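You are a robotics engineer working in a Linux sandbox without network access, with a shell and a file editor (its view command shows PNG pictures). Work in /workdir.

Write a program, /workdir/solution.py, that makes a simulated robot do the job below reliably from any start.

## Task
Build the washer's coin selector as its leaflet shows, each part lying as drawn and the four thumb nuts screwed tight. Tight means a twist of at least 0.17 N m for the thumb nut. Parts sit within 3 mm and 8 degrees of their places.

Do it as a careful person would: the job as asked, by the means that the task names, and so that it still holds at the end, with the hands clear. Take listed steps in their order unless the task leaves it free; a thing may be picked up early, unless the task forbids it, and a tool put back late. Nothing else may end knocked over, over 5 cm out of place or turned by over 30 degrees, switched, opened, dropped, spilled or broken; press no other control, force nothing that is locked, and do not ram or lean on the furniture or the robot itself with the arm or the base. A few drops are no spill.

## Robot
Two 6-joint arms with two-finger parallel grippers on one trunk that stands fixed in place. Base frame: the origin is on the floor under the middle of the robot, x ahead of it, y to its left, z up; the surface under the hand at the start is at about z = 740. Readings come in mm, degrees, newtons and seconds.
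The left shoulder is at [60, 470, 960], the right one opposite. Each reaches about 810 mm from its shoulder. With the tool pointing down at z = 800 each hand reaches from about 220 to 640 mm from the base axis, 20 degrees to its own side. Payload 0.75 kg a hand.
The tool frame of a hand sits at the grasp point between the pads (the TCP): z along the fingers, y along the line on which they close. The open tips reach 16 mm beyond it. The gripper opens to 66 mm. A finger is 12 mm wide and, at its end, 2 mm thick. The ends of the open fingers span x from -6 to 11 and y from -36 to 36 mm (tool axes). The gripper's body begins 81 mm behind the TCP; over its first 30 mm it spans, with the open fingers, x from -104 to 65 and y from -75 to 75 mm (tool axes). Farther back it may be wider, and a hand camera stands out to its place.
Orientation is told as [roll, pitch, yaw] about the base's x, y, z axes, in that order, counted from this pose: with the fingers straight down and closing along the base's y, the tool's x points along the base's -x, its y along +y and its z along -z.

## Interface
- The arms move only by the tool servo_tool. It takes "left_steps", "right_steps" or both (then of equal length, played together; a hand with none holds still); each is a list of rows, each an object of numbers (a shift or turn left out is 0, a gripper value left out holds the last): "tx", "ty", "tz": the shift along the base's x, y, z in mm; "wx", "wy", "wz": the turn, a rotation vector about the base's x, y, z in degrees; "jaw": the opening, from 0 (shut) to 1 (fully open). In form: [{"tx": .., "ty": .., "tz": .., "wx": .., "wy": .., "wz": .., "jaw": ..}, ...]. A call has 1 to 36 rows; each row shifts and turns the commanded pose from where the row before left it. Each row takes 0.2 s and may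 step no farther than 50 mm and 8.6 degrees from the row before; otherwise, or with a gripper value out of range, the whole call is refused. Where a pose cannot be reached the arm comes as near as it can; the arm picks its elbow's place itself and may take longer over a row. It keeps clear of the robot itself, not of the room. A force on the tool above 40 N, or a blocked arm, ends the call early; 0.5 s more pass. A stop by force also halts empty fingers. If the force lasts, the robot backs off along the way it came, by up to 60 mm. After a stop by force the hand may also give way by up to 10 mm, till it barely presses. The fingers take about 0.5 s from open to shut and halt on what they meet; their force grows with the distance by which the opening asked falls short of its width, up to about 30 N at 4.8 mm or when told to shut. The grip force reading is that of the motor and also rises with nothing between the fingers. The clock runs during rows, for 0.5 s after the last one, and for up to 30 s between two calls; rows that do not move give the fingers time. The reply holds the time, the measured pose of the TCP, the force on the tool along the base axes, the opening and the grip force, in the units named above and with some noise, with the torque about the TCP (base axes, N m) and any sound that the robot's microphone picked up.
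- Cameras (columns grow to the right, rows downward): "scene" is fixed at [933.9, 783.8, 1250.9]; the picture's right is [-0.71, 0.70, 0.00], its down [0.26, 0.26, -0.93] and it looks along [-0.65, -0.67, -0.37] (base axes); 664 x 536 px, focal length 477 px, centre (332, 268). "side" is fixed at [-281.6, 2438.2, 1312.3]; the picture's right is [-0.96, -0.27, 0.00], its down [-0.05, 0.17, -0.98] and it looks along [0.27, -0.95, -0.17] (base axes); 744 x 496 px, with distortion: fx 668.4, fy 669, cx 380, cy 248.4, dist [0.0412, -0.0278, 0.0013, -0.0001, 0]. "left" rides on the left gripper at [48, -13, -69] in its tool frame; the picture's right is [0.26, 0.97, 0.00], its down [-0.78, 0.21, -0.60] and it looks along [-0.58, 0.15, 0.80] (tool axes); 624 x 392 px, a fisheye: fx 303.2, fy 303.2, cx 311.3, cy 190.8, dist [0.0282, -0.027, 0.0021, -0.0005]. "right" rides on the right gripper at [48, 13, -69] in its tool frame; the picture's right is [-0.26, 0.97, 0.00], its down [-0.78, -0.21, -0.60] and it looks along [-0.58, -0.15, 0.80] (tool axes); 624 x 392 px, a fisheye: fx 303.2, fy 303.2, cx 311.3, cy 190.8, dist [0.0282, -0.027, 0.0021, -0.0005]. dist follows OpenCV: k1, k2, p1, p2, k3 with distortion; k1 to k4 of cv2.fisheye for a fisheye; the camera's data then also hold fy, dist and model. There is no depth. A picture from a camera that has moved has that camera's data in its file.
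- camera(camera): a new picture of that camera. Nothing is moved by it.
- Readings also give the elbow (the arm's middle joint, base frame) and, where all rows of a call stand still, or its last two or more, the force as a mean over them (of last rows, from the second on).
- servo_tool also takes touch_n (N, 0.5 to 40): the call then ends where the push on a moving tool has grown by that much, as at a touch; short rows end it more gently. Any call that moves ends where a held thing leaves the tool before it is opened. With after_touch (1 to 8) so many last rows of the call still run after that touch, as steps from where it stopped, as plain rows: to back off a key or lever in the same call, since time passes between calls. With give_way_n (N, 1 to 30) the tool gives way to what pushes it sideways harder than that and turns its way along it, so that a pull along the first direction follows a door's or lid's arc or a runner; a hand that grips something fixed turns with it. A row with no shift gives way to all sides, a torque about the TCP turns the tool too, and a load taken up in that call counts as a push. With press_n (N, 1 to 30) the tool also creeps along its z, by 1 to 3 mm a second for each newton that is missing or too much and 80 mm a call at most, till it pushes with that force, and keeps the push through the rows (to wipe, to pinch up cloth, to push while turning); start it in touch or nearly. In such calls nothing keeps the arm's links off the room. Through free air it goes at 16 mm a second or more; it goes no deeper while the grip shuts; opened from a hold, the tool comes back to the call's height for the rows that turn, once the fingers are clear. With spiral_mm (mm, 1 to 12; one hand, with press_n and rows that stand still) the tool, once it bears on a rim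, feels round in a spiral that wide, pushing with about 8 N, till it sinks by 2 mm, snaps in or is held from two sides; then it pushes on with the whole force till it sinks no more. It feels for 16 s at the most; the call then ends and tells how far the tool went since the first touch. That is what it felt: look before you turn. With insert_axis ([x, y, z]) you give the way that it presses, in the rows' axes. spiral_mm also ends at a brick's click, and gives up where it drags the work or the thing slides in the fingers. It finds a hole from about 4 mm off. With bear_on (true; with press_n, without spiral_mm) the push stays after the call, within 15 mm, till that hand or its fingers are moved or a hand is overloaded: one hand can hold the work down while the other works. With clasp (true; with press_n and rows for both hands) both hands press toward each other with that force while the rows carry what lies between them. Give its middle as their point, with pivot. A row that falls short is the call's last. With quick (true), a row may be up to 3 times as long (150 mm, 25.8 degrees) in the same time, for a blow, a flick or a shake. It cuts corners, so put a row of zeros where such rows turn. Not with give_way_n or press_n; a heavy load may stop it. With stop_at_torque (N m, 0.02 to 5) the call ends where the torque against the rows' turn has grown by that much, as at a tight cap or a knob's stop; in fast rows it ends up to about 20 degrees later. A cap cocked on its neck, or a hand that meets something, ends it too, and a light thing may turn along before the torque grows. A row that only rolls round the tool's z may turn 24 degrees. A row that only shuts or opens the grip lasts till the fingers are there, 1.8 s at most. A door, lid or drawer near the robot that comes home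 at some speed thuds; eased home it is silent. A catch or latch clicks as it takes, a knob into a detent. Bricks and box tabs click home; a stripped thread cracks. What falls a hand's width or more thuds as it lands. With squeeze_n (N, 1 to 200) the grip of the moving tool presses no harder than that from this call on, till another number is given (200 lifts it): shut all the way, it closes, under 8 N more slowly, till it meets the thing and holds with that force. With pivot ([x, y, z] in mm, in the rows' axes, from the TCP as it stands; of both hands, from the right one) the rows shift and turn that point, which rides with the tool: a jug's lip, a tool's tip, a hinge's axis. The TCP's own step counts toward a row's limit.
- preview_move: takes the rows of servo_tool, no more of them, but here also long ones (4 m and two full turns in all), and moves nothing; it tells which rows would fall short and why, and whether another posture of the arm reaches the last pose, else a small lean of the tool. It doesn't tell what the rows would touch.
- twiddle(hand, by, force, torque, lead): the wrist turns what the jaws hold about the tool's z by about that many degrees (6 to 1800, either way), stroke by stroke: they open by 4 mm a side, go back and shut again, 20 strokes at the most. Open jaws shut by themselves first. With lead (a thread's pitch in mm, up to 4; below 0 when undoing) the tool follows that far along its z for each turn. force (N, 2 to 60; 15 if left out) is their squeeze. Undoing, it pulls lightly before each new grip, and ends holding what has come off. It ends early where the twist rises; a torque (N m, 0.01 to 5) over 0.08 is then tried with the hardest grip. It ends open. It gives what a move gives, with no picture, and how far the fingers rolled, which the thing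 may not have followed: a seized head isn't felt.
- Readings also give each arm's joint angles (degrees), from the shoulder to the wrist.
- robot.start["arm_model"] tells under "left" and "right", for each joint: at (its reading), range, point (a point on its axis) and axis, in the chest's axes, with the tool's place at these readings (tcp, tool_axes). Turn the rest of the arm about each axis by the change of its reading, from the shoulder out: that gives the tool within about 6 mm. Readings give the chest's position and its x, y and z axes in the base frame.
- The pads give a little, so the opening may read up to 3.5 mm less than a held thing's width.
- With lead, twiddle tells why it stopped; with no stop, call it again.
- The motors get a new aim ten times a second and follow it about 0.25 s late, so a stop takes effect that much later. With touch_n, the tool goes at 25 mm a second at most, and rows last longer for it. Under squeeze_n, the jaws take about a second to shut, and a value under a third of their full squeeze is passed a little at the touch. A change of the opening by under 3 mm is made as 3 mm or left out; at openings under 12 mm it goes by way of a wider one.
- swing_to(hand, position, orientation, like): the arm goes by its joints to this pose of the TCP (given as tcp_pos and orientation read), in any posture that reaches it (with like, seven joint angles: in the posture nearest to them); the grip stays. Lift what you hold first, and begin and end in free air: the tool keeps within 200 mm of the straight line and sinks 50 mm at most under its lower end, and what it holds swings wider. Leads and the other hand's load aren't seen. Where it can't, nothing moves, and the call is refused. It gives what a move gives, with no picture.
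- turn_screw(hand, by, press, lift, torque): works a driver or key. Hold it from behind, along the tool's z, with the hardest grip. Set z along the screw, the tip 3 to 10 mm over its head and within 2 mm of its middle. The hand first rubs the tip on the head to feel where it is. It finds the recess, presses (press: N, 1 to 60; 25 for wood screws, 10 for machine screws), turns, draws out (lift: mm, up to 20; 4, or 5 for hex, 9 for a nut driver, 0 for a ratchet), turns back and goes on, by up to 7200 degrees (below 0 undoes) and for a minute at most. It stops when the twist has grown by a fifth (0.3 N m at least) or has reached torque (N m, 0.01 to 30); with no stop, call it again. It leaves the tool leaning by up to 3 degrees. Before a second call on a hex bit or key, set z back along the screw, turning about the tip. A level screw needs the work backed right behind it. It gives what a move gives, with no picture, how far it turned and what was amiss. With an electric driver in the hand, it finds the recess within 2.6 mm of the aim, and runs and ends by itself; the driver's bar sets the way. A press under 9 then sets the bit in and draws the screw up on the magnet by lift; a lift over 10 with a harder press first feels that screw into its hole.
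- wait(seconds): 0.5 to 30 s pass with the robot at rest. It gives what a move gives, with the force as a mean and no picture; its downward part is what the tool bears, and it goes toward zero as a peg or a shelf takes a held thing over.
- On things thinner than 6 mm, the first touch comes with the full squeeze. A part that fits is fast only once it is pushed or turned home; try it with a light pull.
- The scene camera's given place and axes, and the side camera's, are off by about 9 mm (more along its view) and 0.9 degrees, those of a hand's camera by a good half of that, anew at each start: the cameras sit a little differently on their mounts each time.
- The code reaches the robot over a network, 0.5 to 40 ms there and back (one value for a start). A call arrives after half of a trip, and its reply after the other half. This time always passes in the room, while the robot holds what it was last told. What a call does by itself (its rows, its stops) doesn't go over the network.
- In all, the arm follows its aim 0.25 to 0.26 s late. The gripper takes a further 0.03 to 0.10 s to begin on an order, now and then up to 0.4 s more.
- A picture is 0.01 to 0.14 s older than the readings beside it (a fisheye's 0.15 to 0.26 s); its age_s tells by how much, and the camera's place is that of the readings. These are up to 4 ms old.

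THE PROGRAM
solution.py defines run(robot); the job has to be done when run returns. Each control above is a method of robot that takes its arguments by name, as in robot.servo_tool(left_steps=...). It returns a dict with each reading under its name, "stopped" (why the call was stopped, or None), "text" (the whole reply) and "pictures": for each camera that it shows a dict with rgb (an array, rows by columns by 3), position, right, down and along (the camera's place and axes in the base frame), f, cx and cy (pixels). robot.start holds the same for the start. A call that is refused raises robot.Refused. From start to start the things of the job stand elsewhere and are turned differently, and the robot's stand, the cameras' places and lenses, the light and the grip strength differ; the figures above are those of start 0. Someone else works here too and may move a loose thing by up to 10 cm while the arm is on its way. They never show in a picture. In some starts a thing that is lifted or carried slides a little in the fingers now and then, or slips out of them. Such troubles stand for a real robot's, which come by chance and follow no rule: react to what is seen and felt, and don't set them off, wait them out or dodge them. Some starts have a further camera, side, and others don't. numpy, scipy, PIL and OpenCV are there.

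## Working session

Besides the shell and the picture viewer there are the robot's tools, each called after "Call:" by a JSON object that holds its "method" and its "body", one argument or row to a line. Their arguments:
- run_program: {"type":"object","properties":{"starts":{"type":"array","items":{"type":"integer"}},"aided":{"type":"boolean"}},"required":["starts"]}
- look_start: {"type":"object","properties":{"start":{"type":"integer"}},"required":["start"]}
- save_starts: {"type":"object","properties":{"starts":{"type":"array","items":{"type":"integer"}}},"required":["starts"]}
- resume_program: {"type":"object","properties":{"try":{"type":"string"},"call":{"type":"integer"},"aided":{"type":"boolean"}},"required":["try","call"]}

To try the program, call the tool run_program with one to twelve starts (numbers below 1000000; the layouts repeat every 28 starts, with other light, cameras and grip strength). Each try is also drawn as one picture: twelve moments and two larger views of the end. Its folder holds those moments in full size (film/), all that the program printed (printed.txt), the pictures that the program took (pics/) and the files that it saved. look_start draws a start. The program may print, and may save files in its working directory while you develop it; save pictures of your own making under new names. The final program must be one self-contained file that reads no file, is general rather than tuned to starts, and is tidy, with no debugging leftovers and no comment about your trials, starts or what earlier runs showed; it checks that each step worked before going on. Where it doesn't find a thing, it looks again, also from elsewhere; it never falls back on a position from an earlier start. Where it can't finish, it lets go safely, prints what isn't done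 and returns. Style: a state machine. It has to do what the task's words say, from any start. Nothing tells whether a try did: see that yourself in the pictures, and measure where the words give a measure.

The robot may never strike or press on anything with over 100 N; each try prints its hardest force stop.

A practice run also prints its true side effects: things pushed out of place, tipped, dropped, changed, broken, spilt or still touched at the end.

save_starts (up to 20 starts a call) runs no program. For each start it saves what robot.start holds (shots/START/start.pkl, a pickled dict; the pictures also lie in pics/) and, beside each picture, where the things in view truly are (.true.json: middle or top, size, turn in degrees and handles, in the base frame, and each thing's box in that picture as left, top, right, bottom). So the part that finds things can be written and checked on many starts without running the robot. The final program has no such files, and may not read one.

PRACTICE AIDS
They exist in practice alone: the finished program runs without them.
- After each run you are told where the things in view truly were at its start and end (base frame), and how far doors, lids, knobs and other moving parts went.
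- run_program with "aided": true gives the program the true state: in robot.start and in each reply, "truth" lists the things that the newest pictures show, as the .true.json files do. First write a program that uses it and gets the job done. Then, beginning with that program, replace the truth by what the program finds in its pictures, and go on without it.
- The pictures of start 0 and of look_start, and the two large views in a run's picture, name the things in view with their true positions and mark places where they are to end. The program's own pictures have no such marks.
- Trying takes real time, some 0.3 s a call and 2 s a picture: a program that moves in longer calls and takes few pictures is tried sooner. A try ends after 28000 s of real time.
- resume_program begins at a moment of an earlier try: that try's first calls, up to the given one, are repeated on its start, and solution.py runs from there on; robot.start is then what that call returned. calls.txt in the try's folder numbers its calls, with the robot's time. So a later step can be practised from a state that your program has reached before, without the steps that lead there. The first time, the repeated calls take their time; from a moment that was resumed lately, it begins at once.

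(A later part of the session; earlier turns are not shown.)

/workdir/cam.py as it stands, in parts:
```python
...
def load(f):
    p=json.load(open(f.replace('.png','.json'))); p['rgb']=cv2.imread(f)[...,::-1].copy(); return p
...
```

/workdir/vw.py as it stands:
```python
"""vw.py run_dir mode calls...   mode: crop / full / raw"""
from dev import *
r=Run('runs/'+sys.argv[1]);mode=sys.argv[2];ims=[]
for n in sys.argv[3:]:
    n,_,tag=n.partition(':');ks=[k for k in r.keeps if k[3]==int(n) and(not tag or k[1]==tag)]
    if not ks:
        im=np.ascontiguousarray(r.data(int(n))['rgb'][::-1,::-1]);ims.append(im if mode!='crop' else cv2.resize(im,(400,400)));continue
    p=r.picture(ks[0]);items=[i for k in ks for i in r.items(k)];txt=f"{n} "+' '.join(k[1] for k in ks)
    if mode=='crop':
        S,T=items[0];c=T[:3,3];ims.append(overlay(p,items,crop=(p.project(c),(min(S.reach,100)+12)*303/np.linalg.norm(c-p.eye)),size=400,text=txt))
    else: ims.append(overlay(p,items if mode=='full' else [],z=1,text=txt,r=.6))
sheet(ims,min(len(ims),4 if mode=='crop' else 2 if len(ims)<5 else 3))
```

Call:
{"method": "run_program", "body": {
  "starts": [25,23],
  "aided": true
}}

```text
start 25: the program ran to its end; ended at 433 s after 253 calls; force stops 1, the hardest at 40 N; side effects: none; picture: runs/012_start25/film.png
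truly, at the start (base frame, mm): long coin ramp middle [364.0, 49.0, 758.0], turned 149.0 degrees; short coin ramp middle [317.0, -324.0, 758.0], turned -152.0 degrees; parting wedge middle [518.0, -268.0, 758.0], turned 160.0 degrees; brake magnet middle [428.0, -128.0, 758.0], turned 8.0 degrees; gauge roller middle [399.0, -378.0, 758.0], turned 65.0 degrees; bounce anvil middle [578.0, -322.0, 758.0], turned -43.0 degrees; coin cradle middle [445.0, 138.0, 758.0], turned -50.0 degrees; return lever middle [387.0, -302.0, 758.0], turned 69.0 degrees; counting switch middle [346.0, -44.0, 758.0], turned 4.0 degrees; selector cover middle [540.0, 275.0, 776.0], turned -90.0 degrees; cover spacer middle [300.0, -43.0, 759.0], turned 11.0 degrees; cover spacer middle [599.0, 12.0, 759.0], turned 78.0 degrees; cover spacer middle [300.0, 273.0, 759.0], turned 95.0 degrees; cover spacer middle [424.0, 411.0, 759.0], turned 134.0 degrees; thumb nut middle [324.0, 217.0, 757.0], turned -82.0 degrees; thumb nut middle [611.0, 96.0, 757.0], turned -34.0 degrees
truly, at the end (base frame, mm): long coin ramp middle [364.0, 49.0, 758.0], turned 149.0 degrees; short coin ramp middle [317.0, -324.0, 758.0], turned -152.0 degrees; parting wedge middle [518.0, -268.0, 758.0], turned 160.0 degrees; brake magnet middle [428.0, -128.0, 758.0], turned 8.0 degrees; gauge roller middle [399.0, -378.0, 758.0], turned 65.0 degrees; bounce anvil middle [578.0, -322.0, 758.0], turned -43.0 degrees; coin cradle middle [445.0, 138.0, 758.0], turned -50.0 degrees; return lever middle [387.0, -302.0, 758.0], turned 69.0 degrees; counting switch middle [346.0, -44.0, 758.0], turned 4.0 degrees; selector cover middle [490.0, -6.0, 807.0], turned 90.0 degrees; cover spacer middle [524.0, 108.0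, 757.0], turned 6.0 degrees; cover spacer middle [436.0, -97.0, 769.0], turned 89.0 degrees; cover spacer middle [358.0, 246.0, 759.0], turned 105.0 degrees; cover spacer middle [429.0, 69.0, 769.0], turned -90.0 degrees; thumb nut middle [404.0, 68.0, 764.0], turned -84.0 degrees; thumb nut middle [611.0, 96.0, 757.0], turned -34.0 degrees
calls 253 real 640 cpu 8

start 23: the program ran to its end; ended at 382 s after 235 calls; force stops 0; side effects: cs nut1 is still touched; picture: runs/012_start23/film.png
truly, at the start (base frame, mm): long coin ramp middle [351.0, -216.0, 758.0], turned 148.0 degrees; short coin ramp middle [390.0, -358.0, 758.0], turned -62.0 degrees; parting wedge middle [581.0, -43.0, 747.0], turned 37.0 degrees; brake magnet middle [610.0, 77.0, 747.0], turned 99.0 degrees; gauge roller middle [370.0, -413.0, 758.0], turned -2.0 degrees; bounce anvil middle [417.0, -304.0, 758.0], turned -49.0 degrees; coin cradle middle [550.0, -111.0, 758.0], turned -176.0 degrees; return lever middle [435.0, -443.0, 758.0], turned -49.0 degrees; counting switch middle [445.0, -198.0, 758.0], turned -136.0 degrees; selector cover middle [490.0, 275.0, 776.0], turned -90.0 degrees; cover spacer middle [299.0, 159.0, 759.0], turned 2.0 degrees; cover spacer middle [300.0, 68.0, 759.0], turned 17.0 degrees; cover spacer middle [370.0, 290.0, 759.0], turned -90.0 degrees; cover spacer middle [297.0, 359.0, 759.0], turned 12.0 degrees; thumb nut middle [293.0, -66.0, 757.0], turned -68.0 degrees; thumb nut middle [273.0, 245.0, 757.0], turned -117.0 degrees
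truly, at the end (base frame, mm): long coin ramp middle [351.0, -216.0, 758.0], turned 148.0 degrees; short coin ramp middle [390.0, -358.0, 758.0], turned -62.0 degrees; parting wedge middle [581.0, -43.0, 747.0], turned 37.0 degrees; brake magnet middle [610.0, 77.0, 747.0], turned 99.0 degrees; gauge roller middle [370.0, -413.0, 758.0], turned -2.0 degrees; bounce anvil middle [417.0, -304.0, 758.0], turned -49.0 degrees; coin cradle middle [550.0, -111.0, 758.0], turned -176.0 degrees; return lever middle [435.0, -443.0, 758.0], turned -49.0 degrees; counting switch middle [445.0, -198.0, 758.0], turned -136.0 degrees; selector cover middle [435.0, -1.0, 788.0], turned 90.0 degrees; cover spacer middle [494.0, 76.0, 769.0], turned -164.0 degrees; cover spacer middle [488.0, -82.0, 769.0], turned -69.0 degrees; cover spacer middle [381.0, 82.0, 769.0], turned -97.0 degrees; cover spacer middle [383.0, -83.0, 769.0], turned -176.0 degrees; thumb nut middle [381.0, 83.0, 792.0], turned 49.0 degrees; thumb nut middle [273.0, 245.0, 757.0], turned -117.0 degrees
calls 235 real 570 cpu 7
```

```bash
cd /workdir; grep -v "follow" runs/012_start23/notes.txt | cut -c1-250 | sed -n '14,400p' | grep -v "sight\|in hand\|locate" | head -120
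```

```text
[42] cal [440.33  -8.84 761.39] -90.36 [-0.41  0.82 -1.84 -1.   -0.83 -0.84 -0.01 -0.06 -0.02 -0.9  -0.19 -0.45 -1.05 -0.03  0.38 -0.86  0.83  1.32  0.02 -0.17  0.03 -0.14  0.6   0.21]
[43] ===== spacer left 0.00 lean 0.04
[52] grip 12.90 14 33.10 [ 0.1   0.   -0.    1.38 -0.69 -0.01]
[60] above spacer part err [-0.13 -0.07 -0.15 -0.75  0.07 -0.98] F [18.2, -17.4, -3.9] w 12.90
[61] down spacer part err [-0.45 -0.46 -0.14  1.   -1.49 36.09] F [-9.2, 9.5, 8.4] w 12.90
[62] seen spacer part err [-0.67 -1.01 -0.13  1.12 -1.33 35.01] F [-9.2, 9.5, 8.4] w 12.90
[66] above spacer part err [-0.12  0.03 -0.07  0.71 -0.3  -0.01] F [-13.1, 12.3, 0.5] w 12.90
[67] down spacer part err [ 0.16 -0.3   0.02  2.19 -1.63 35.16] F [-5.2, 4.0, 10.5] w 12.90
[68] seen spacer part err [ 0.16 -0.37  0.06  2.33 -3.07 34.7 ] F [-5.2, 4.0, 10.5] w 12.90
[69]    >> servo_tool the left tool went since the first touch: [2.0, -2.2, -35.1] | stopped in row 3 (left hand): it sank and bears again, or is held from two sides; the commanded pose is now the measured one
[69] spiral spacer part err [-0.01 -0.37 -0.1   4.07 -3.5  -0.04] F [5.4, -4.5, 2.1] w 12.90
[70] relaxed spacer part err [-0.04 -0.27 -0.1   3.95 -3.5   0.06] F [-5.6, 4.7, -1.5] w 12.90
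[71] down2 spacer part err [-0.64 -0.73 -0.07  2.46 -3.06  0.67] F [21.6, -20.3, -6.4] w 12.90
[72] pressed spacer part err [-0.91 -0.9  -0.05  2.73 -3.02 -0.09] F [12.6, -11.8, 5.0] w 12.90
[73] seen spacer part err [-0.15 -0.17 -0.12  4.   -5.14 -0.72] F [12.6, -11.8, 5.0] w 12.90
[74] relaxed spacer part err [-0.89 -0.89 -0.07  2.76 -3.42  1.4 ] F [1.2, -1.4, 0.7] w 12.90
[75] opened spacer part err [-1.14 -1.16 -0.06  3.53 -3.97  1.45] F [6.2, -4.2, -0.3] w 21.80
[77] check spacer 0.15 [-2.5  -4.95 -0.02 -0.6  -0.69  1.7 ]
[77] ===== spacer right 0.03 lean 0.04
[85] grip 12.20 14 33.00 [ 0.01 -0.11 -0.41  0.62  0.6   0.9 ]
[97] above spacer part err [-0.33  0.51  0.12 -1.28 -1.73 -6.03] F [-12.9, -12.6, 2.5] w 12.20
[98] down spacer part err [-0.22  0.31  0.04 -0.76 -1.52 22.69] F [7.2, 5.3, 1.9] w 12.20
[99] seen spacer part err [-0.08 -0.21 -0.02 -1.4  -1.4  23.7 ] F [7.2, 5.3, 1.9] w 12.20
[100] down2 spacer part err [-0.19  0.22  0.06 -0.6  -1.31  2.88] F [-9.1, -8.6, 6.3] w 12.20
[101] pressed spacer part err [-0.09  0.02  0.07 -0.04 -0.79  2.68] F [-4.6, -4.8, 8.0] w 12.20
[102] seen spacer part err [ 0.5   2.49  0.02 -0.19 -1.04  1.9 ] F [-4.6, -4.8, 8.0] w 12.20
[103] relaxed spacer part err [-0.16  0.14 -0.05 -0.16 -1.02  2.92] F [-10.4, -8.9, -1.3] w 12.20
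[104] opened spacer part err [-0.05 -0.06 -0.14  0.39 -0.7   2.92] F [-5.1, -4.2, -0.3] w 22.20
[106] check spacer 0.75 [-0.23 -1.06  0.66  0.4  -0.03 -0.03]
[106] ===== spacer left 0.00 lean 0.04
[115] grip 12.90 14 33.10 [-0.1  0.1 -0.  -0.3 -0.4  0. ]
[124] above spacer part err [ 0.11 -0.13  0.27  0.78 -0.34 -0.32] F [-7.7, 9.9, 1.3] w 12.90
[125] down spacer part err [-0.29 -0.53  0.08  1.93 -0.25 34.32] F [-0.7, 2.1, 13.0] w 12.90
[126] seen spacer part err [ 0.63  4.14  0.1   2.7  -1.5  34.32] F [-0.7, 2.1, 13.0] w 12.90
[131] above spacer part err [ 0.32  0.06 -0.15 -0.04  0.59 -1.06] F [-2.1, 2.0, 2.5] w 12.90
[132] down spacer part err [-0.17 -0.02  0.22 -0.33  0.67 27.74] F [-0.3, 0.4, 4.8] w 12.90
[133] seen spacer part err [ 0.5   1.    0.24  0.79  0.07 27.81] F [-0.3, 0.4, 4.8] w 12.90
[134] down2 spacer part err [-0.05  0.15  0.14  0.32  0.76 -0.8 ] F [-0.6, 0.7, 4.5] w 12.60
[135] pressed spacer part err [-0.15  0.06  0.33  0.54  0.64 -0.99] F [-1.4, 1.1, 10.9] w 12.60
[136] seen spacer part err [-0.41  3.04  0.23  0.26  0.24 -0.15] F [-1.4, 1.1, 10.9] w 12.60
[137] relaxed spacer part err [ 0.07  0.14  0.3   0.26  0.92 -0.53] F [-4.8, 5.2, -1.6] w 12.60
[138] opened spacer part err [-0.03  0.04  0.29  0.48  0.7  -0.42] F [1.8, -1.9, 1.1] w 21.80
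[140] check spacer 0.70 [-0.04  1.42 -0.97 -0.27 -0.61 -0.12]
[140] ===== spacer left 1.71 lean 19.93
[149] grip 12.90 14 33.00 [ 0.21 -0.04  0.26  0.48 -0.01  0.68]
[160] above spacer part err [-0.27 -0.2   0.06  0.87 -0.6  -0.33] F [6.5, -9.3, -3.9] w 12.90
[161] down spacer part err [-0.47  0.    0.21  0.97 -1.03 35.71] F [-7.6, 11.4, 8.4] w 12.90
[162] seen spacer part err [ 3.99 -0.8   0.27  0.46 -1.27 34.95] F [-7.6, 11.4, 8.4] w 12.90
[167] above spacer part err [ 0.18 -0.06  0.06  0.3   0.47 -0.07] F [13.8, -18.3, -4.9] w 12.90
[168] down spacer part err [-0.11 -0.25  0.28 -0.72  2.68 26.96] F [6.5, -6.9, 0.6] w 12.90
[169] seen spacer part err [ 0.84  0.68  0.28 -0.09  0.96 28.8 ] F [6.5, -6.9, 0.6] w 12.90
[170] down2 spacer part err [-0.51  0.05 -0.76  0.49 -0.76 13.66] F [-16.4, 25.9, 16.1] w 12.90
[171] pressed spacer part err [-0.41  0.14 -0.61  0.28 -0.85 13.63] F [-13.9, 20.8, 6.7] w 12.90
[172] seen spacer part err [ 0.68  1.24 -0.57  0.49 -1.45 14.87] F [-13.9, 20.8, 6.7] w 12.90
[173] relaxed spacer part err [-0.36  0.13 -0.4   0.22 -0.6  13.75] F [-6.9, 8.1, -0.3] w 12.90
[174] opened spacer part err [-0.27  0.04 -0.27  0.64 -0.38 13.73] F [6.4, -8.9, -0.7] w 21.80
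[176] check spacer 0.67 [ 0.99  1.11 -0.07  0.15 -1.53  1.51]
[176] ===== cover left 0.41 lean 9.84
[185] grip 13.30 12 33.10 [ 0.   -0.   -0.2  -0.22 -0.5   0.6 ]
[194] above cover part err [ 0.11 -0.15  0.02  0.25  0.26  0.35] F [-7.5, 10.0, -1.7] w 13.30
[195] down cover part err [-0.39 -0.35 -0.23  0.44 -0.81 18.95] F [-6.9, 8.8, 4.3] w 13.30
[196] seen cover part err [-0.14 -0.41 -1.09  0.05 -1.81 18.53] F [-6.9, 8.8, 4.3] w 13.30
[201] above cover part err [-0.15 -0.21  0.29  0.42 -0.65 -0.64] F [3.2, -3.8, 1.0] w 13.30
[202] down cover part err [-0.35 -0.21  0.2   0.07 -0.42 17.69] F [0.8, -0.7, 6.1] w 13.30
[203] seen cover part err [ 0.43  0.04  0.02  0.23 -1.53 17.36] F [0.8, -0.7, 6.1] w 13.30
[204]    >> servo_tool the left tool went since the first touch: [-2.3, 2.1, -18.9] | stopped in row 3 (left hand): it sank and bears again, or is held from two sides; the commanded pose is now the measured one
[204] spiral cover part err [-1.13 -0.81  0.18 -1.8   1.6  -1.25] F [-4.7, 6.5, 0.4] w 13.30
[205] relaxed cover part err [-1.03 -0.71  0.26 -2.23  1.83 -1.17] F [-5.4, 7.9, -0.2] w 13.30
[206] down2 cover part err [-0.03  0.07  0.28 -0.31  0.81 -1.05] F [-13.1, 16.1, 2.8] w 13.30
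[207] pressed cover part err [-0.03  0.07  0.28 -0.11  0.81 -1.35] F [-0.3, 2.8, 10.2] w 13.30
[208] seen cover part err [ 0.12 -0.54 -0.07  0.1  -0.51 -0.62] F [-0.3, 2.8, 10.2] w 13.30
[209] relaxed cover part err [ 0.18  0.28  0.23 -0.47  0.98 -0.83] F [-9.8, 11.5, -1.6] w 13.30
[210] opened cover part err [ 0.18  0.28  0.23 -0.66  1.18 -0.93] F [-7.7, 9.0, 0.0] w 20.40
[212] check cover 0.56 [-0.24 -1.82 -0.74  0.21 -0.98 -0.21]
[212] ===== nut left 0.00 lean 0.21
[219] grip 23.30 25 33.10 [0. 0. 0. 0. 0. 0.]
[229] above nut part err [-0.03  0.16  0.49  0.13  0.82 -0.1 ] F [-7.5, 9.5, 1.2] w 23.30
[230] down nut part err [-0.02  0.14 -0.11  0.46  0.58 14.8 ] F [-4.6, 5.7, 12.0] w 23.30
[231] seen nut part err [-0.36  1.5  -0.1   1.34 -0.26 14.89] F [-4.6, 5.7, 12.0] w 23.30
[232]    >> twiddle fingers rolled: 35.0 | strokes: 3 | stopped: the arm has no room for the strokes
[232] twiddled nut part err [  0.96  -0.16 -19.17   0.69   0.88   4.82] F [0.9, -0.7, -0.5] w 24.10
[233] [{'name': 'thumb nut', 'centre': [381.0, 83.0, 793.0], 'size': [25.0, 25.0, 13.0], 'yaw': 11.0, 'tilt': 0, 'foot_top_z': [787.0, 800.0]}, {'name': 'thumb nut', 'centre': [273.0, 245.0, 757.0], 'size': [25.0, 25.0, 13.0], 'yaw': -117.0, 'tilt': 
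[234]    >> twiddle fingers rolled: 324.0 | strokes: 6 | stopped: the arm has no room for the strokes
[234] twiddled nut part err [  1.82  -0.54 -28.64   0.35   0.89   4.41] F [6.5, -7.9, 3.2] w 23.70
[235] [{'name': 'thumb nut', 'centre': [381.0, 83.0, 792.0], 'size': [25.0, 25.0, 13.0], 'yaw': 49.0, 'tilt': 0, 'foot_top_z': [786.0, 799.0]}, {'name': 'thumb nut', 'centre': [273.0, 245.0, 757.0], 'size': [25.0, 25.0, 13.0], 'yaw': -117.0, 'tilt': 
```

```bash
cd /workdir; grep -v "follow" runs/012_start25/notes.txt | cut -c1-250 | sed -n '14,400p' | grep -v "sight\|in hand" | head -130
```

```text
[42] cal [484.71  -4.9  761.34] -90.83 [-1.79  0.08 -0.12  2.81 -2.01 -2.68 -0.03 -0.14 -0.06  1.07 -0.33  0.25 -1.31 -0.25  0.44  2.01  1.32 -2.39 -0.03 -0.27 -0.05  0.07 -0.2  -0.43]
[43] ===== spacer left 0.41 lean 9.99
[46] locate spacer 0.83 52 [-0.12  0.08  5.54 -0.95 -1.92  0.8 ]
[48] locate spacer 0.84 62 [ 0.07  0.88 -2.75  0.81 -0.38  2.27]
[53] grip 12.70 14 32.00 [-0.07 -0.08  0.21  0.3  -0.6   1.83]
[57]    >> servo_tool left hand out of reach, approached as far as the arm can: row 10 (row 10: joint 2 at its end (1 is at the shoulder); short by 10.0 mm and 0.0 degrees)
[59]    >> servo_tool left hand out of reach, approached as far as the arm can: row 2 (row 2: joint 2 at its end (1 is at the shoulder); short by 3.0 mm and 0.0 degrees)
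[61]    >> servo_tool left hand out of reach, approached as far as the arm can: row 1 (row 1: joint 2 at its end (1 is at the shoulder); short by 4.0 mm and 0.0 degrees)
[65] above spacer part err [-1.34 -1.74 -0.29 -1.61  1.8  20.12] F [-4.9, 3.8, 1.9] w 12.70
[66]    >> servo_tool left hand out of reach, approached as far as the arm can: row 1 (row 1: joint 2 at its end (1 is at the shoulder); short by 19.0 mm and 2.0 degrees)
[66] down spacer part err [-0.58 -0.8  -0.13 -3.56  3.08 42.98] F [3.7, -2.4, -3.7] w 12.70
[67] seen spacer part err [ 0.98 -1.39 -0.46 -5.61  4.26 42.24] F [3.7, -2.4, -3.7] w 12.70
[72]    >> servo_tool left hand out of reach, approached as far as the arm can: row 3 (row 3: joint 2 at its end (1 is at the shoulder); short by 7.0 mm and 1.0 degrees)
[74] above spacer part err [ 0.11 -0.27 -0.11 -8.44  9.15 -9.9 ] F [1.1, -1.4, -3.0] w 12.70
[75] down spacer part err [ -0.02   0.22  -0.25 -10.98   7.37  30.49] F [1.9, -0.4, -1.5] w 12.70
[76] seen spacer part err [  5.75  -0.91  -0.87 -13.39   9.46  31.37] F [1.9, -0.4, -1.5] w 12.70
[77]    >> servo_tool left hand out of reach, approached as far as the arm can: row 1 (row 1: joint 2 at its end (1 is at the shoulder); short by 5.0 mm and 0.0 degrees)
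[77] down2 spacer part err [ -0.04   0.16  -0.37 -10.92   6.96  30.21] F [1.8, -0.8, -1.8] w 12.70
[78] pressed spacer part err [ -0.17  -0.03  -0.33 -10.87   6.97  21.94] F [8.2, -6.2, -0.1] w 12.70
[79] seen spacer part err [  9.08   4.1   -0.76 -13.54   8.12  22.14] F [8.2, -6.2, -0.1] w 12.70
[80] relaxed spacer part err [  0.57   0.86  -0.47 -15.63  10.43  10.81] F [13.9, -9.2, -4.5] w 12.70
[81] opened spacer part err [  0.36   0.86  -0.5  -15.66  10.18  10.21] F [8.2, -5.1, -4.1] w 21.70
[83] check spacer 0.18 [ 0.04 -0.17  0.03  0.31  0.33 -0.64]
[83] ===== spacer left 10.08 lean 45.01
[85] locate spacer 0.76 59 [ 0.58 -0.62  1.86  3.54 -1.56  0.4 ]
[87] locate spacer 0.19 63 [ 0.11  0.03  1.41  0.3   5.7  -0.92]
[92] grip 0.00 14 24.80 [-0.05 -0.05  0.03  0.2  -0.21  0.31]
[101] above spacer part err [-0.28  0.09  0.05  0.6  -0.42 -0.15] F [15.2, -17.8, -5.0] w 0.00
[102] down spacer part err [ 0.09 -0.32  0.21  0.44  1.34 30.33] F [2.8, -1.8, 3.5] w 0.00
[103] seen spacer part err [ 0.27 -0.16  0.21  0.65 -0.82 31.5 ] F [2.8, -1.8, 3.5] w 0.00
[106] above spacer part err [ 0.1   0.03  0.    0.2   0.74 -0.59] F [18.1, -21.1, -5.7] w 0.00
[107] down spacer part err [-0.27 -0.18  0.4   1.64 -0.54 35.04] F [-7.9, 8.9, 4.0] w 0.00
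[108] seen spacer part err [-0.2  -0.05  0.37  1.66 -1.13 36.01] F [-7.9, 8.9, 4.0] w 0.00
[109]    >> servo_tool the left tool went since the first touch: [-5.3, 4.6, -7.5] | stopped in row 3 (left hand): it sank and bears again, or is held from two sides; the commanded pose is now the measured one
[109] spiral spacer part err [-1.12 -0.84 -0.1  -3.47  3.96 20.71] F [-4.3, 4.6, 2.5] w 0.00
[110] relaxed spacer part err [-1.04 -0.77 -0.09 -3.56  4.09 20.69] F [7.5, -8.6, 0.3] w 0.00
[111]    >> servo_tool stopped in row 4 (left hand): the force on the tool passed its limit at 40 N (the readings are from after the stop); the commanded pose is now the measured one
[111] down2 spacer part err [-0.59 -0.38 -0.12 -3.93  2.73 17.36] F [1.9, -3.7, -0.6] w 0.00
[112] pressed spacer part err [-0.85 -0.4  -0.2  -4.55  2.12 13.28] F [-4.2, 3.7, 4.8] w 0.00
[113] seen spacer part err [-1.33 -1.01 -0.19 -5.85  2.57 15.18] F [-4.2, 3.7, 4.8] w 0.00
[114] relaxed spacer part err [-0.91 -0.53 -0.09 -4.76  2.39 12.64] F [2.9, -1.8, -0.7] w 0.00
[115] opened spacer part err [-0.96 -0.48 -0.06 -4.87  2.19 12.74] F [-5.9, 6.6, 0.9] w 22.00
[117] check spacer 0.24 [ 0.34  0.47  0.09  0.59 -0.31  0.89]
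[117] ===== spacer left 0.00 lean 0.01
[119] locate spacer 0.79 63 [-0.26  0.07 -1.54  5.97 -5.09  2.5 ]
[121] locate spacer 0.82 62 [ 0.59 -0.42 -2.34  0.39 -0.51 -0.39]
[126] grip 12.90 14 31.50 [-0.07 -0.07  0.    0.19 -0.1   0.2 ]
[138] above spacer part err [ 0.11  0.03  0.13  0.52  0.18 -1.33] F [-5.2, 4.0, 0.9] w 12.90
[139] down spacer part err [ 0.2  -0.06  0.09  1.74  1.75 28.9 ] F [-6.0, 8.1, 1.9] w 12.90
[140] seen spacer part err [-0.38  0.32  0.1  -1.13  0.73 28.98] F [-6.0, 8.1, 1.9] w 12.90
[141] down2 spacer part err [ 0.42  0.41 -0.13  2.97  1.   -0.74] F [2.5, -1.4, 6.9] w 12.90
[142] pressed spacer part err [ 0.3   0.31 -0.04  3.18  0.86 -0.82] F [-0.1, 1.5, 10.5] w 12.90
[143] seen spacer part err [ 0.64  2.2  -0.08  0.64  0.01  0.46] F [-0.1, 1.5, 10.5] w 12.90
[144] relaxed spacer part err [ 0.31  0.42 -0.04  3.01  1.13 -1.1 ] F [9.5, -8.7, -0.2] w 12.90
[145] opened spacer part err [ 0.32  0.42 -0.24  3.02  1.22 -1.1 ] F [4.3, -3.9, 0.0] w 21.80
[147] check spacer 0.68 [ 0.22 -1.78  0.18 -0.48 -0.88 -2.82]
[147] ===== spacer left 6.49 lean 35.02
[149] locate spacer 0.77 63 [-0.36 -0.53 -1.29 -0.41 -7.16 -0.93]
[151] locate spacer 0.76 63 [-0.06 -0.59  1.89  2.19 -1.3  -0.85]
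[154]    >> servo_tool left hand out of reach, approached as far as the arm can: row 1 (row 1: joint 2 at its end (1 is at the shoulder); short by 4.0 mm and 0.0 degrees)
[156] grip 12.20 14 32.10 [ 0.22  0.09 -0.32 -0.45  0.26  0.36]
[163] above spacer part err [-0.11  0.01 -0.25  0.72  0.21 -0.07] F [-10.0, 17.4, 2.0] w 12.20
[164] down spacer part err [ 0.17 -0.31  0.11  1.06 -0.98 34.38] F [-13.6, 22.1, 10.5] w 12.00
[165] seen spacer part err [-0.08  0.23  0.13  0.78 -2.15 34.93] F [-13.6, 22.1, 10.5] w 12.00
[172] above spacer part err [ 0.11 -0.07  0.11  0.67  0.15  2.48] F [-10.0, 17.5, 3.0] w 12.00
[173] down spacer part err [-0.59 -0.77  0.02  2.35 -1.91 36.53] F [-3.7, 5.9, 9.3] w 12.00
[174] seen spacer part err [-0.57 -0.78  0.04  2.25 -2.41 36.19] F [-3.7, 5.9, 9.3] w 12.00
[175]    >> servo_tool the left tool went since the first touch: [-4.3, 2.1, -34.9] | stopped in row 3 (left hand): it sank and bears again, or is held from two sides; the commanded pose is now the measured one
[175] spiral spacer part err [-1.13 -0.96 -0.19 -2.2   0.21  1.76] F [6.3, -9.5, -0.7] w 12.00
[176] relaxed spacer part err [-1.19 -1.04 -0.2  -2.22  0.17  1.77] F [3.4, -5.7, -0.5] w 12.00
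[177] down2 spacer part err [ 0.16  0.24  0.13 -2.35 -0.71  1.89] F [-12.2, 20.2, 8.3] w 12.00
[178] pressed spacer part err [ 0.09  0.28  0.18 -2.25 -0.81  1.89] F [-10.0, 13.6, 9.4] w 12.00
[179] seen spacer part err [ 0.63  1.37  0.22 -1.16 -1.46  1.17] F [-10.0, 13.6, 9.4] w 12.00
[180] relaxed spacer part err [ 0.06  0.53  0.21 -2.38 -0.74  2.  ] F [-5.3, 9.2, 1.2] w 12.00
[181] opened spacer part err [ 0.01  0.33  0.34 -2.09 -0.61  1.83] F [5.8, -9.7, -1.6] w 22.10
[183] check spacer 0.73 [-0.48 -2.23  0.47 -0.34 -0.46 -0.38]
[183] ===== cover left 1.67 lean 20.04
[185] locate cover 0.69 168 [-0.07  1.32 -0.83  2.87 -6.97 -0.84]
[187] locate cover 0.71 143 [-0.02  1.52 -0.12  0.39 -0.35 -0.11]
[190] grip 13.40 12 32.50 [-0.21 -0.08  0.06 -0.21 -0.19  0.49]
[201] above cover part err [ 0.04  0.02  0.1  -0.52 -0.76 -0.45] F [-15.5, 13.9, 1.7] w 13.30
[202] down cover part err [-0.78 -0.4   0.14  1.95 -2.98 20.56] F [3.1, -1.6, 11.3] w 13.40
[203] seen cover part err [-1.62 -0.61  0.52  0.97 -2.89 19.78] F [3.1, -1.6, 11.3] w 13.40
[210] above cover part err [-0.08 -0.06  0.31  0.67  1.14 -0.65] F [19.7, -15.6, -2.0] w 13.30
[211] down cover part err [-0.78 -0.49  0.04  1.68 -1.45 19.54] F [-9.7, 10.8, 8.2] w 13.30
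[212] seen cover part err [-0.68 -0.16 -0.17  0.45 -0.91 19.09] F [-9.7, 10.8, 8.2] w 13.30
[213]    >> servo_tool the left tool went since the first touch: [2.4, -2.4, -1.9]
[213] spiral cover part err [-1.48 -0.72  0.03  4.11 -4.05 18.03] F [9.8, -8.0, 6.5] w 13.40
[214] relaxed cover part err [-1.37 -0.63 -0.09  3.87 -4.02 17.98] F [3.1, -4.0, -1.2] w 13.40
[221] above cover part err [-0.14 -0.13 -0.11 -0.38 -0.73  1.06] F [9.5, -8.2, -7.1] w 13.30
[222] down cover part err [-0.33 -0.12 -0.04  0.01 -0.05 19.39] F [-2.4, 1.9, 4.9] w 13.30
[223] seen cover part err [-0.52 -0.07  0.08 -1.15  1.55 18.91] F [-2.4, 1.9, 4.9] w 13.30
[225] down2 cover part err [-1.49 -1.01  0.37  5.27 -4.94 18.83] F [2.5, -0.4, 15.9] w 13.40
[226] pressed cover part err [-1.39 -0.92  0.44  5.08 -4.82 18.9 ] F [5.4, -4.6, 5.7] w 13.40
[227] seen cover part err [-1.87 -0.41  0.51  4.01 -3.35 18.43] F [5.4, -4.6, 5.7] w 13.40
[228] relaxed cover part err [-1.49 -0.83  0.59  4.29 -4.3  18.71] F [4.3, -4.2, -0.1] w 13.40
[229] opened cover part err [-1.4  -0.83  0.59  4.11 -3.98 18.59] F [4.2, -3.5, -1.6] w 20.40
[231] check cover 0.52 [ 0.21 -2.71  0.05  1.12 -0.37  5.81]
[231] ===== nut left 0.00 lean 0.05
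[234] locate nut 0.55 70 [-0.02  0.27  0.08  0.85 -4.55 -1.76]
[236] locate nut 0.49 68 [-0.18  0.65  4.62  0.46  0.92  1.76]
[241] grip 23.80 25 32.40 [ 0.   -0.    0.    0.01  0.11  0.3 ]
[247] above nut part err [ 0.22  1.09  0.09 -0.79  0.03  0.56] F [-13.6, 12.1, 0.7] w 23.80
[248] down nut part err [-0.32 -0.03 -0.1   3.81 -2.89 15.14] F [7.2, -5.9, 12.0] w 23.80
[249] seen nut part err [-1.6   6.33 -0.11  2.76 -1.69 16.69] F [7.2, -5.9, 12.0] w 23.80
[250]    >> twiddle fingers rolled: 3.0 | strokes: 3 | stopped: the arm has no room for the strokes
[250] twiddled nut part err [ -3.79  -0.73 -35.43   2.5   -9.34  19.99] F [-2.2, 1.9, -0.1] w 23.90
[251] [{'name': 'thumb nut', 'centre': [436.0, 74.0, 807.0], 'size': [25.0, 25.0, 13.0], 'yaw': -87.0, 'tilt': 0, 'foot_top_z': [800.0, 813.0]}, {'name': 'thumb nut', 'centre': [611.0, 96.0, 757.0], 'size': [25.0, 25.0, 13.0], 'yaw': -34.0, 'tilt': 0
[252]    >> twiddle fingers rolled: 263.0 | strokes: 4 | stopped: the grip shut on nothing
[252] twiddled nut part err [ 1.19 -0.53  7.32  4.28 -6.27 23.6 ] F [1.9, -2.1, 0.3] w 0.00
[253] [{'name': 'thumb nut', 'centre': [404.0, 68.0, 764.0], 'size': [25.0, 25.0, 13.0], 'yaw': -84.0, 'tilt': 90, 'foot_top_z': [748.0, 779.0]}, {'name': 'thumb nut', 'centre': [611.0, 96.0, 757.0], 'size': [25.0, 25.0, 13.0], 'yaw': -34.0, 'tilt': 
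```

```bash
cd /workdir; python3 - <<'E'
import pickle
def show(run,calls,side='left'):
    L=pickle.load(open(f'runs/{run}/log.pkl','rb'))
    for e in L:
        if e[0] not in('keep','camera') and e[1] in calls:
            r=e[3];k=e[2];n=len(k.get(side+'_steps',[]))
            print(e[1],e[0],n or k,r['time_s'],r[side+'_tcp_pos'],r[side+'_orientation'],r[side+'_joint angles'],r[side+'_wrist_torque'],r[side+'_force'],r.get(side+" joints allow a turn about the tool's z of"))
show('012_start25',range(53,66));print()
show('012_start23',range(229,236));show('012_start25',range(247,254))
L=pickle.load(open(f'runs/012_start23/log.pkl','rb'))
for e in L:
    if e[0]=='twiddle': print([l for l in e[3]['text'].split('\n') if not l.startswith('right')], list(e[3].keys())[-8:]);break
s=pickle.load(open('shots/23/start.pkl','rb'));print([(j['range']) for j in s['arm_model']['left']['joints']] if 'joints' in s['arm_model']['left'] else s['arm_model']['left'])
E
grep "follow" runs/012_start25/notes.txt | sed -n '/\[54\]/,/\[66\]/p' | cut -c1-220; cat runs/012_start23/printed.txt | tail -5
```

```text
53 servo_tool 1 86.1 [299.6, -33.1, 778.6] [0.8, 7.5, 147.1] [65.7, 49.1, 0.0, 67.6, -4.0, 56.6, -145.2] [-0.33, -0.06, 0.02] [-0.8, -0.4, 0.3] [30.0, -320.0]
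54 servo_tool 5 87.6 [301.5, -33.6, 801.2] [0.7, 7.5, 146.5] [65.6, 47.1, 0.0, 66.7, -4.0, 59.5, -146.1] [-0.27, -0.2, -0.01] [2.3, -4.3, -6.6] [30.0, -320.0]
56 servo_tool 36 95.3 [493.2, 50.9, 849.9] [-1.2, 1.8, 45.7] [43.4, 67.9, 0.0, 16.0, 1.9, 94.9, 89.3] [-0.12, -0.24, 0.04] [-6.6, 5.3, 1.5] [260.0, -80.0]
57 servo_tool 12 98.0 [529.1, 100.1, 838.3] [3.4, 0.5, 117.8] [37.1, 69.4, 0.0, 15.3, 3.4, 96.3, 155.2] [-0.08, -0.22, 0.02] [1.3, -0.9, -3.8] [330.0, -20.0]
59 servo_tool 5 98.9 [528.5, 100.1, 840.3] [3.5, 0.5, 117.8] [37.1, 69.9, 0.0, 13.9, 3.4, 97.2, 155.3] [-0.17, -0.27, 0.0] [-5.0, 4.4, 2.1] [330.0, -20.0]
61 servo_tool 4 99.7 [528.5, 100.1, 834.8] [3.6, 0.3, 117.9] [37.2, 70.3, 0.0, 14.1, 3.4, 96.8, 155.4] [-0.17, -0.24, 0.02] [-3.6, 3.2, 0.6] [330.0, -20.0]
62 servo_tool 4 101.0 [526.8, 99.6, 806.8] [4.1, -0.6, 117.8] [37.3, 72.5, 0.0, 15.2, 3.5, 94.6, 155.2] [0.18, 0.16, -0.01] [6.8, -4.5, -6.2] [330.0, -20.0]
63 servo_tool 4 102.3 [534.5, 92.4, 843.6] [2.8, 3.2, 117.4] [37.3, 69.4, 0.0, 14.3, 3.9, 94.6, 155.0] [0.15, 0.26, -0.04] [6.1, -4.7, -3.8] [10.0, -20.0]
64 servo_tool 4 103.7 [528.7, 98.1, 815.8] [3.7, 0.4, 117.6] [37.3, 70.1, 0.0, 18.2, 3.5, 92.9, 154.9] [0.24, 0.19, -0.01] [5.2, -3.8, 0.4] [330.0, -20.0]
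65 servo_tool 3 104.8 [534.4, 93.0, 841.7] [2.6, 3.0, 117.5] [37.3, 69.8, 0.0, 13.8, 3.7, 94.8, 155.0] [-0.07, -0.26, 0.03] [-4.9, 3.8, 1.9] [330.0, -20.0]

229 servo_tool 2 305.8 [382.5, 87.7, 817.6] [-2.4, 2.1, 179.5] [51.1, 39.1, 0.0, 78.3, -3.5, 63.1, -127.8] [-0.18, -0.24, -0.02] [-7.5, 9.5, 1.2] [40.0, -300.0]
230 servo_tool 5 307.3 [382.8, 87.5, 815.5] [-2.4, 2.1, 178.9] [51.1, 39.3, 0.0, 78.4, -3.6, 62.8, -128.3] [0.21, 0.31, 0.1] [-4.6, 5.7, 12.0] [40.0, -300.0]
232 twiddle {'hand': 'left', 'by': 180, 'lead': 1} 332.4 [382.8, 88.5, 805.6] [-3.1, 1.6, 159.8] [51.2, 40.0, 0.0, 79.2, -4.0, 61.0, -147.1] [-0.16, -0.1, -0.02] [0.9, -0.7, -0.5] None
234 twiddle {'hand': 'left', 'by': 720, 'lead': 1} 382.2 [382.4, 88.8, 805.2] [-3.8, 1.4, 150.3] [51.4, 39.9, 0.0, 79.5, -4.6, 60.7, -156.1] [0.11, 0.25, 0.07] [6.5, -7.9, 3.2] None
248 servo_tool 5 340.5 [435.0, 85.8, 824.4] [2.1, -9.9, 178.5] [42.7, 50.4, 0.0, 55.9, 8.2, 79.9, -140.6] [0.2, 0.23, -0.06] [7.2, -5.9, 12.0] [30.0, -310.0]
250 twiddle {'hand': 'left', 'by': 180, 'lead': 1} 367.0 [434.7, 82.7, 829.0] [6.8, -6.9, 142.7] [43.2, 50.7, 0.0, 54.3, 7.6, 81.2, -175.3] [-0.19, -0.09, 0.07] [-2.2, 1.9, -0.1] None
252 twiddle {'hand': 'left', 'by': 720, 'lead': 1} 432.6 [435.4, 81.6, 832.7] [0.1, -9.5, -173.9] [43.3, 50.8, 0.0, 53.5, 7.3, 82.0, -132.1] [0.09, 0.17, 0.0] [1.9, -2.1, 0.3] None
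['time_s: 332.4', 'left_tcp_pos: [382.8, 88.5, 805.6]', 'left_orientation: [-3.1, 1.6, 159.8]', 'left_force: [0.9, -0.7, -0.5]', 'left_wrist_torque: [-0.16, -0.1, -0.02]', 'left_grip_width: 24.1', 'left_finger_force: 15.5', 'left_joint angles: [51.2, 40.0, 0.0, 79.2, -4.0, 61.0, -147.1]', 'left_elbow: [209.8, 284.0, 1151.7]', 'chest position: [-0.3, -0.1, 959.9]', 'chest axes: [[1.0, 0.0, 0.0], [0.0, 1.0, 0.0], [0.0, 0.0, 1.0]]', 'head pan, tilt: [-4.9, 52.9]', 'fingers rolled: 35.0', 'strokes: 3', 'stopped: the arm has no room for the strokes'] ['right_joint angles', 'right_elbow', 'chest position', 'chest axes', 'head pan, tilt', 'fingers rolled', 'strokes', 'truth']
{'at': [52.89, 20.95, 0.0, 71.41, 0.01, 88.58, 52.64], 'range': [[-175.0, 175.0], [-104.0, 70.0], [0.0, 0.0], [2.0, 178.0], [-175.0, 175.0], [-105.0, 126.0], [-175.0, 175.0]], 'point': [[60.0, 470.0, -48.1], [60.0, 470.0, 0.0], [60.0, 470.0, 0.0], [158.3, 340.1, 258.9], [278.8, 180.8, 250.7], [339.1, 101.1, 246.6], [338.1, 102.5, 141.8]], 'axis': [[0.0, 0.0, -1.0], [0.7975, 0.6034, 0.0], [0.0, 0.0, 0.0], [0.7975, 0.6034, 0.0], [-0.6029, 0.7968, 0.0411], [0.7974, 0.6034, -0.0002], [0.01, -0.013, 0.9999]], 'slides': [False, False, False, False, False, False, False], 'tcp': [337.2, 103.7, 46.8], 'tool_axes': [[-1.0, 0.0034, 0.0093], [0.0036, 0.9999, 0.0129], [-0.0092, 0.013, -0.9999]]}
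[54] follow left 5 want [ 0.   -2.41 -0.54 -0.23  2.93  0.42] miss [ 0.16  0.49 -0.45  0.1  -0.01  0.58] mm [ 2.17 -0.39 -2.36] 
[57] follow left 48 want [  28.54   25.08  -56.25   -7.42   38.5  -301.37] miss [ 0.08 -1.92  2.98  0.13 -0.69  0.22] mm [-0.81  2.31  4.58] 
[59] follow left 5 want [ -0.06   7.83 -12.58  -0.14   5.43  -0.18] miss [ 0.03 -4.17  4.83  0.14 -1.23 -0.05] mm [-0.08  1.12 18.68] 
[61] follow left 4 want [ -0.14   7.99 -12.44  -0.22   4.01  -0.24] miss [ 0.14 -3.51  4.47  0.27 -0.29 -0.01] mm [-1.84  4.64 13.49] 
[62] follow left 4 want [-0.14  3.51 -4.47 -0.27  0.29  0.01] miss [ 0.03 -1.55  5.9   0.21 -2.66  0.11] mm [ -3.56   4.23 -14.66] 
[63] follow left 4 want [-0.03  1.55 -5.9  -0.21  2.66 -0.11] miss [ 0.07 -2.73  1.23 -0.24 -0.78  0.37] mm [ 4.02 -3.34 22.64] 
[64] follow left 4 want [-0.07  2.73 -1.23  0.24  0.78 -0.37] miss [ 0.05 -3.39  7.86  0.16 -3.84  0.4 ] mm [-1.79  2.75 -5.54] 
[65] follow left 3 want [-0.05  3.39 -7.86 -0.16  3.84 -0.4 ] miss [ 0.02 -4.25  4.65  0.04 -2.58  0.36] mm [ 3.9  -2.65 20.76] 
[66] follow left 13 want [-0.02  5.09 -4.65 -0.04  1.75 -0.34] miss [-0.   -2.07  1.23  0.05 -0.15  0.14] mm [ 1.54 -1.06 15.52] 
calls 235 real 570 cpu 7
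```

```bash
cd /workdir; python3 vw.py 012_start25 full 203 212 223 227; echo
```

```text
(no output)
```

View /workdir/pics/m1.png

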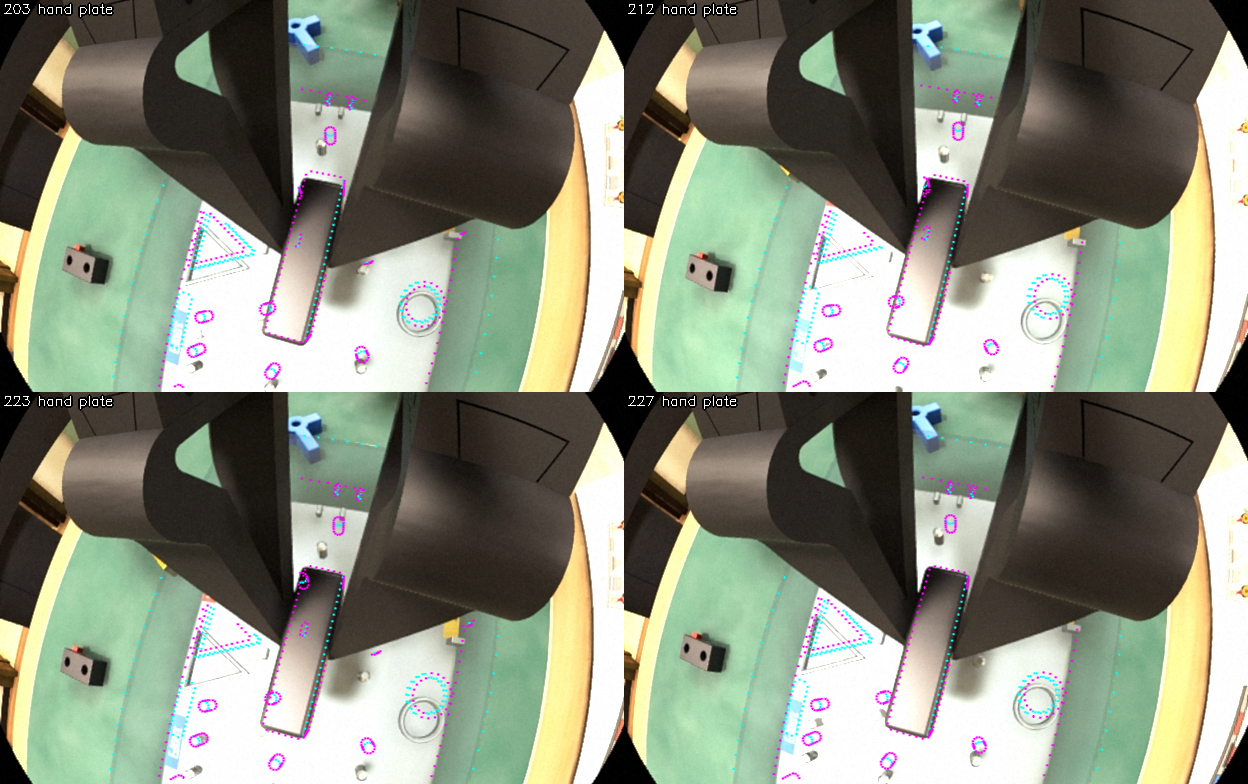

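```bash
cd /workdir; grep "sight\|in hand cover" runs/012_start25/notes.txt | cut -c1-150 | sed -n '9,200p'; grep "sight\|in hand cover" runs/012_start23/notes.txt | cut -c1-150 | tail -22
```

```text
[58] sight left 0.58 535 [ 0.55  0.82  0.2  -4.01  3.45 -3.65]
[60] sight left 0.59 534 [-0.2   0.27 -0.09 -0.16 -1.03  0.83]
[67] sight left 0.22 545 [ 0.06 -0.16 -0.6  -2.2   4.19 -2.14]
[69] sight left 0.54 528 [-0.05  0.46  0.06  2.2  -2.13  3.62]
[76] sight left 0.56 504 [-0.08  0.39  0.08  1.44 -2.67  0.39]
[79] sight left 0.61 490 [-0.1   0.16  0.13  2.45 -1.93 -0.46]
[96] sight left 0.70 106 [-0.33 -0.38 -0.46  1.45 -0.41 -0.7 ]
[98] sight left 0.70 96 [-0.16 -0.27 -0.2   0.11 -1.02 -0.1 ]
[103] sight left 0.70 116 [-0.36 -0.37 -0.45  0.06  0.98 -0.88]
[105] sight left 0.70 114 [-0.29 -0.29 -0.34  0.24  0.41 -0.76]
[108] sight left 0.71 102 [-0.39 -0.35 -0.57  0.32  0.43 -0.66]
[113] sight left 0.57 205 [ 0.18  0.32  0.27  0.22 -1.14 -0.44]
[131] sight left 0.56 608 [-0.23 -0.23  0.16  0.67 -1.11 -0.35]
[133] sight left 0.60 632 [-0.43 -0.13 -0.03 -0.32 -2.15  0.61]
[140] sight left 0.58 613 [-0.08 -0.27  0.2   0.33 -0.35  0.27]
[143] sight left 0.60 477 [-0.21 -0.09  0.19  0.28 -0.51 -0.38]
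[160] sight left 0.63 713 [ 0.09 -0.08  0.1   0.86 -1.14 -0.5 ]
[162] sight left 0.59 691 [-0.03 -0.03 -0.02  0.96 -1.99 -0.34]
[165] sight left 0.60 661 [ 0.01 -0.07  0.07  1.05 -1.16 -0.41]
[167] sight left 0.57 661 [-0.02 -0.06  0.06  0.59 -0.51 -1.42]
[174] sight left 0.59 659 [-0.   -0.11 -0.12  0.48 -0.32 -0.09]
[179] sight left 0.56 515 [ 0.04  0.08 -0.36  0.05 -0.37 -0.02]
[192] in hand cover 0.53 119 [-1.05 -0.33 -0.35  0.05 -0.13  0.86] pos [ 2.65 -0.13 17.12]
[194] in hand cover 0.49 120 [ 1.06  0.99  0.14  2.46 -0.05 -1.91] pos [ 5.11 -0.18 15.21]
[194] sight left 0.24 431 [ 0.1   0.75 -0.62 -1.86 -4.7  -0.67]
[196] in hand cover 0.53 121 [-0.69 -0.42  0.02  0.59  0.03 -0.34] pos [ 5.7  -0.15 14.87]
[196] sight left 0.21 403 [ 0.45  1.01  0.91  0.45 -3.53 -1.02]
[203] in hand cover 0.68 117 [ 0.4   0.79 -0.26  1.3  -0.28  0.71] pos [ 7.   -0.43 15.58]
[203] sight left 0.20 391 [ 1.14  0.21  0.31  0.31 -3.61 -0.46]
[205] in hand cover 0.67 117 [-0.04 -0.06  0.02 -0.01  0.06  0.55] pos [ 6.99 -0.36 16.13]
[205] sight left 0.20 391 [ 0.84  0.66  0.33  0.38 -3.03 -0.66]
[212] in hand cover 0.70 118 [-0.28 -0.21  0.11  0.89  0.03  0.27] pos [ 7.88 -0.34 16.4 ]
[212] sight left 0.18 354 [ 0.47  1.11 -0.04  1.1   3.74 -0.68]
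[216] in hand cover 0.71 117 [-0.29 -0.35  0.35  0.62  0.14 -0.77] pos [ 8.5  -0.19 15.63]
[216] sight left 0.21 425 [ 1.81  0.11  0.42 -0.61 -3.49 -0.61]
[223] in hand cover 0.68 118 [ 0.03  0.08 -0.09 -0.05 -0.07 -0.18] pos [ 8.45 -0.26 15.44]
[223] sight left 0.21 370 [ 0.66  0.38 -0.56  1.12  4.17 -0.47]
[227] in hand cover 0.66 117 [-0.44  0.28 -0.2  -0.07 -0.03  0.01] pos [ 8.38 -0.29 15.45]
[227] sight left 0.20 395 [ 0.32  0.67  0.13  1.07 -2.56 -0.42]
[245] sight left 0.31 584 [-0.51 -0.3   0.5  -0.91 -4.3   4.47]
[247] sight left 0.24 481 [ 0.24 -0.58  1.4  -0.31 -3.18  4.33]
[249] sight left 0.25 508 [ 0.21 -1.06  1.1  -0.3  -4.07  3.94]
[153] sight left 0.65 218 [ 1.38  0.53 -0.04 -0.87  1.63 -0.37]
[155] sight left 0.62 248 [ 1.35 -1.    0.02 -1.1   1.32  0.04]
[162] sight left 0.61 251 [ 1.15  0.12 -0.17  0.5   0.69  0.52]
[164] sight left 0.59 258 [ 1.08  0.3  -0.12 -0.04  0.7   0.69]
[169] sight left 0.63 229 [ 1.05  0.24  0.01 -0.41  0.97 -0.22]
[172] sight left 0.58 283 [0.93 0.07 0.11 0.2  0.22 0.57]
[187] in hand cover 0.61 113 [-1.5  -0.69 -1.53  0.38  0.6  -0.06] pos [ 2.01  0.6  17.59]
[189] in hand cover 0.65 105 [ 0.2  -0.11  0.25 -0.23  0.1   0.22] pos [ 1.78  0.71 17.81]
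[189] sight left 0.69 414 [ 0.   -0.25  0.19 -1.26 -0.09 -0.54]
[191] in hand cover 0.67 105 [ 0.02 -0.21  0.33 -0.09  0.13  0.4 ] pos [ 1.69  0.83 18.21]
[191] sight left 0.72 429 [-0.05 -0.09  0.15 -1.02 -0.21 -0.2 ]
[196] in hand cover 0.64 106 [-0.22 -0.19  0.87 -0.1   0.22 -0.45] pos [ 1.59  1.05 17.77]
[196] sight left 0.71 420 [-0.05 -0.08  0.14 -0.38 -0.36  0.42]
[198] in hand cover 0.65 106 [ 0.04  0.12 -0.09 -0.01 -0.   -0.  ] pos [ 1.58  1.05 17.76]
[198] sight left 0.70 423 [-0.1  -0.17  0.11 -0.59 -0.35  0.17]
[203] in hand cover 0.68 106 [-0.33 -0.74  0.12 -0.08  0.14  0.01] pos [ 1.5   1.19 17.77]
[203] sight left 0.73 432 [-0.08 -0.12  0.18 -0.61 -0.16  0.45]
[208] in hand cover 0.69 107 [ 0.77  0.64  0.24  0.23 -0.36 -0.9 ] pos [ 1.73  0.83 16.87]
[208] sight left 0.73 414 [-0.09 -0.13  0.16 -0.28 -0.12  0.36]
[224] sight left 0.66 562 [ 0.   -0.42  0.3  -0.2   0.12 -0.06]
[226] sight left 0.65 568 [-0.01 -0.38  0.26 -0.15 -0.05  0.02]
[231] sight left 0.65 554 [-0.04 -0.39  0.3   0.39 -0.22  0.14]
```

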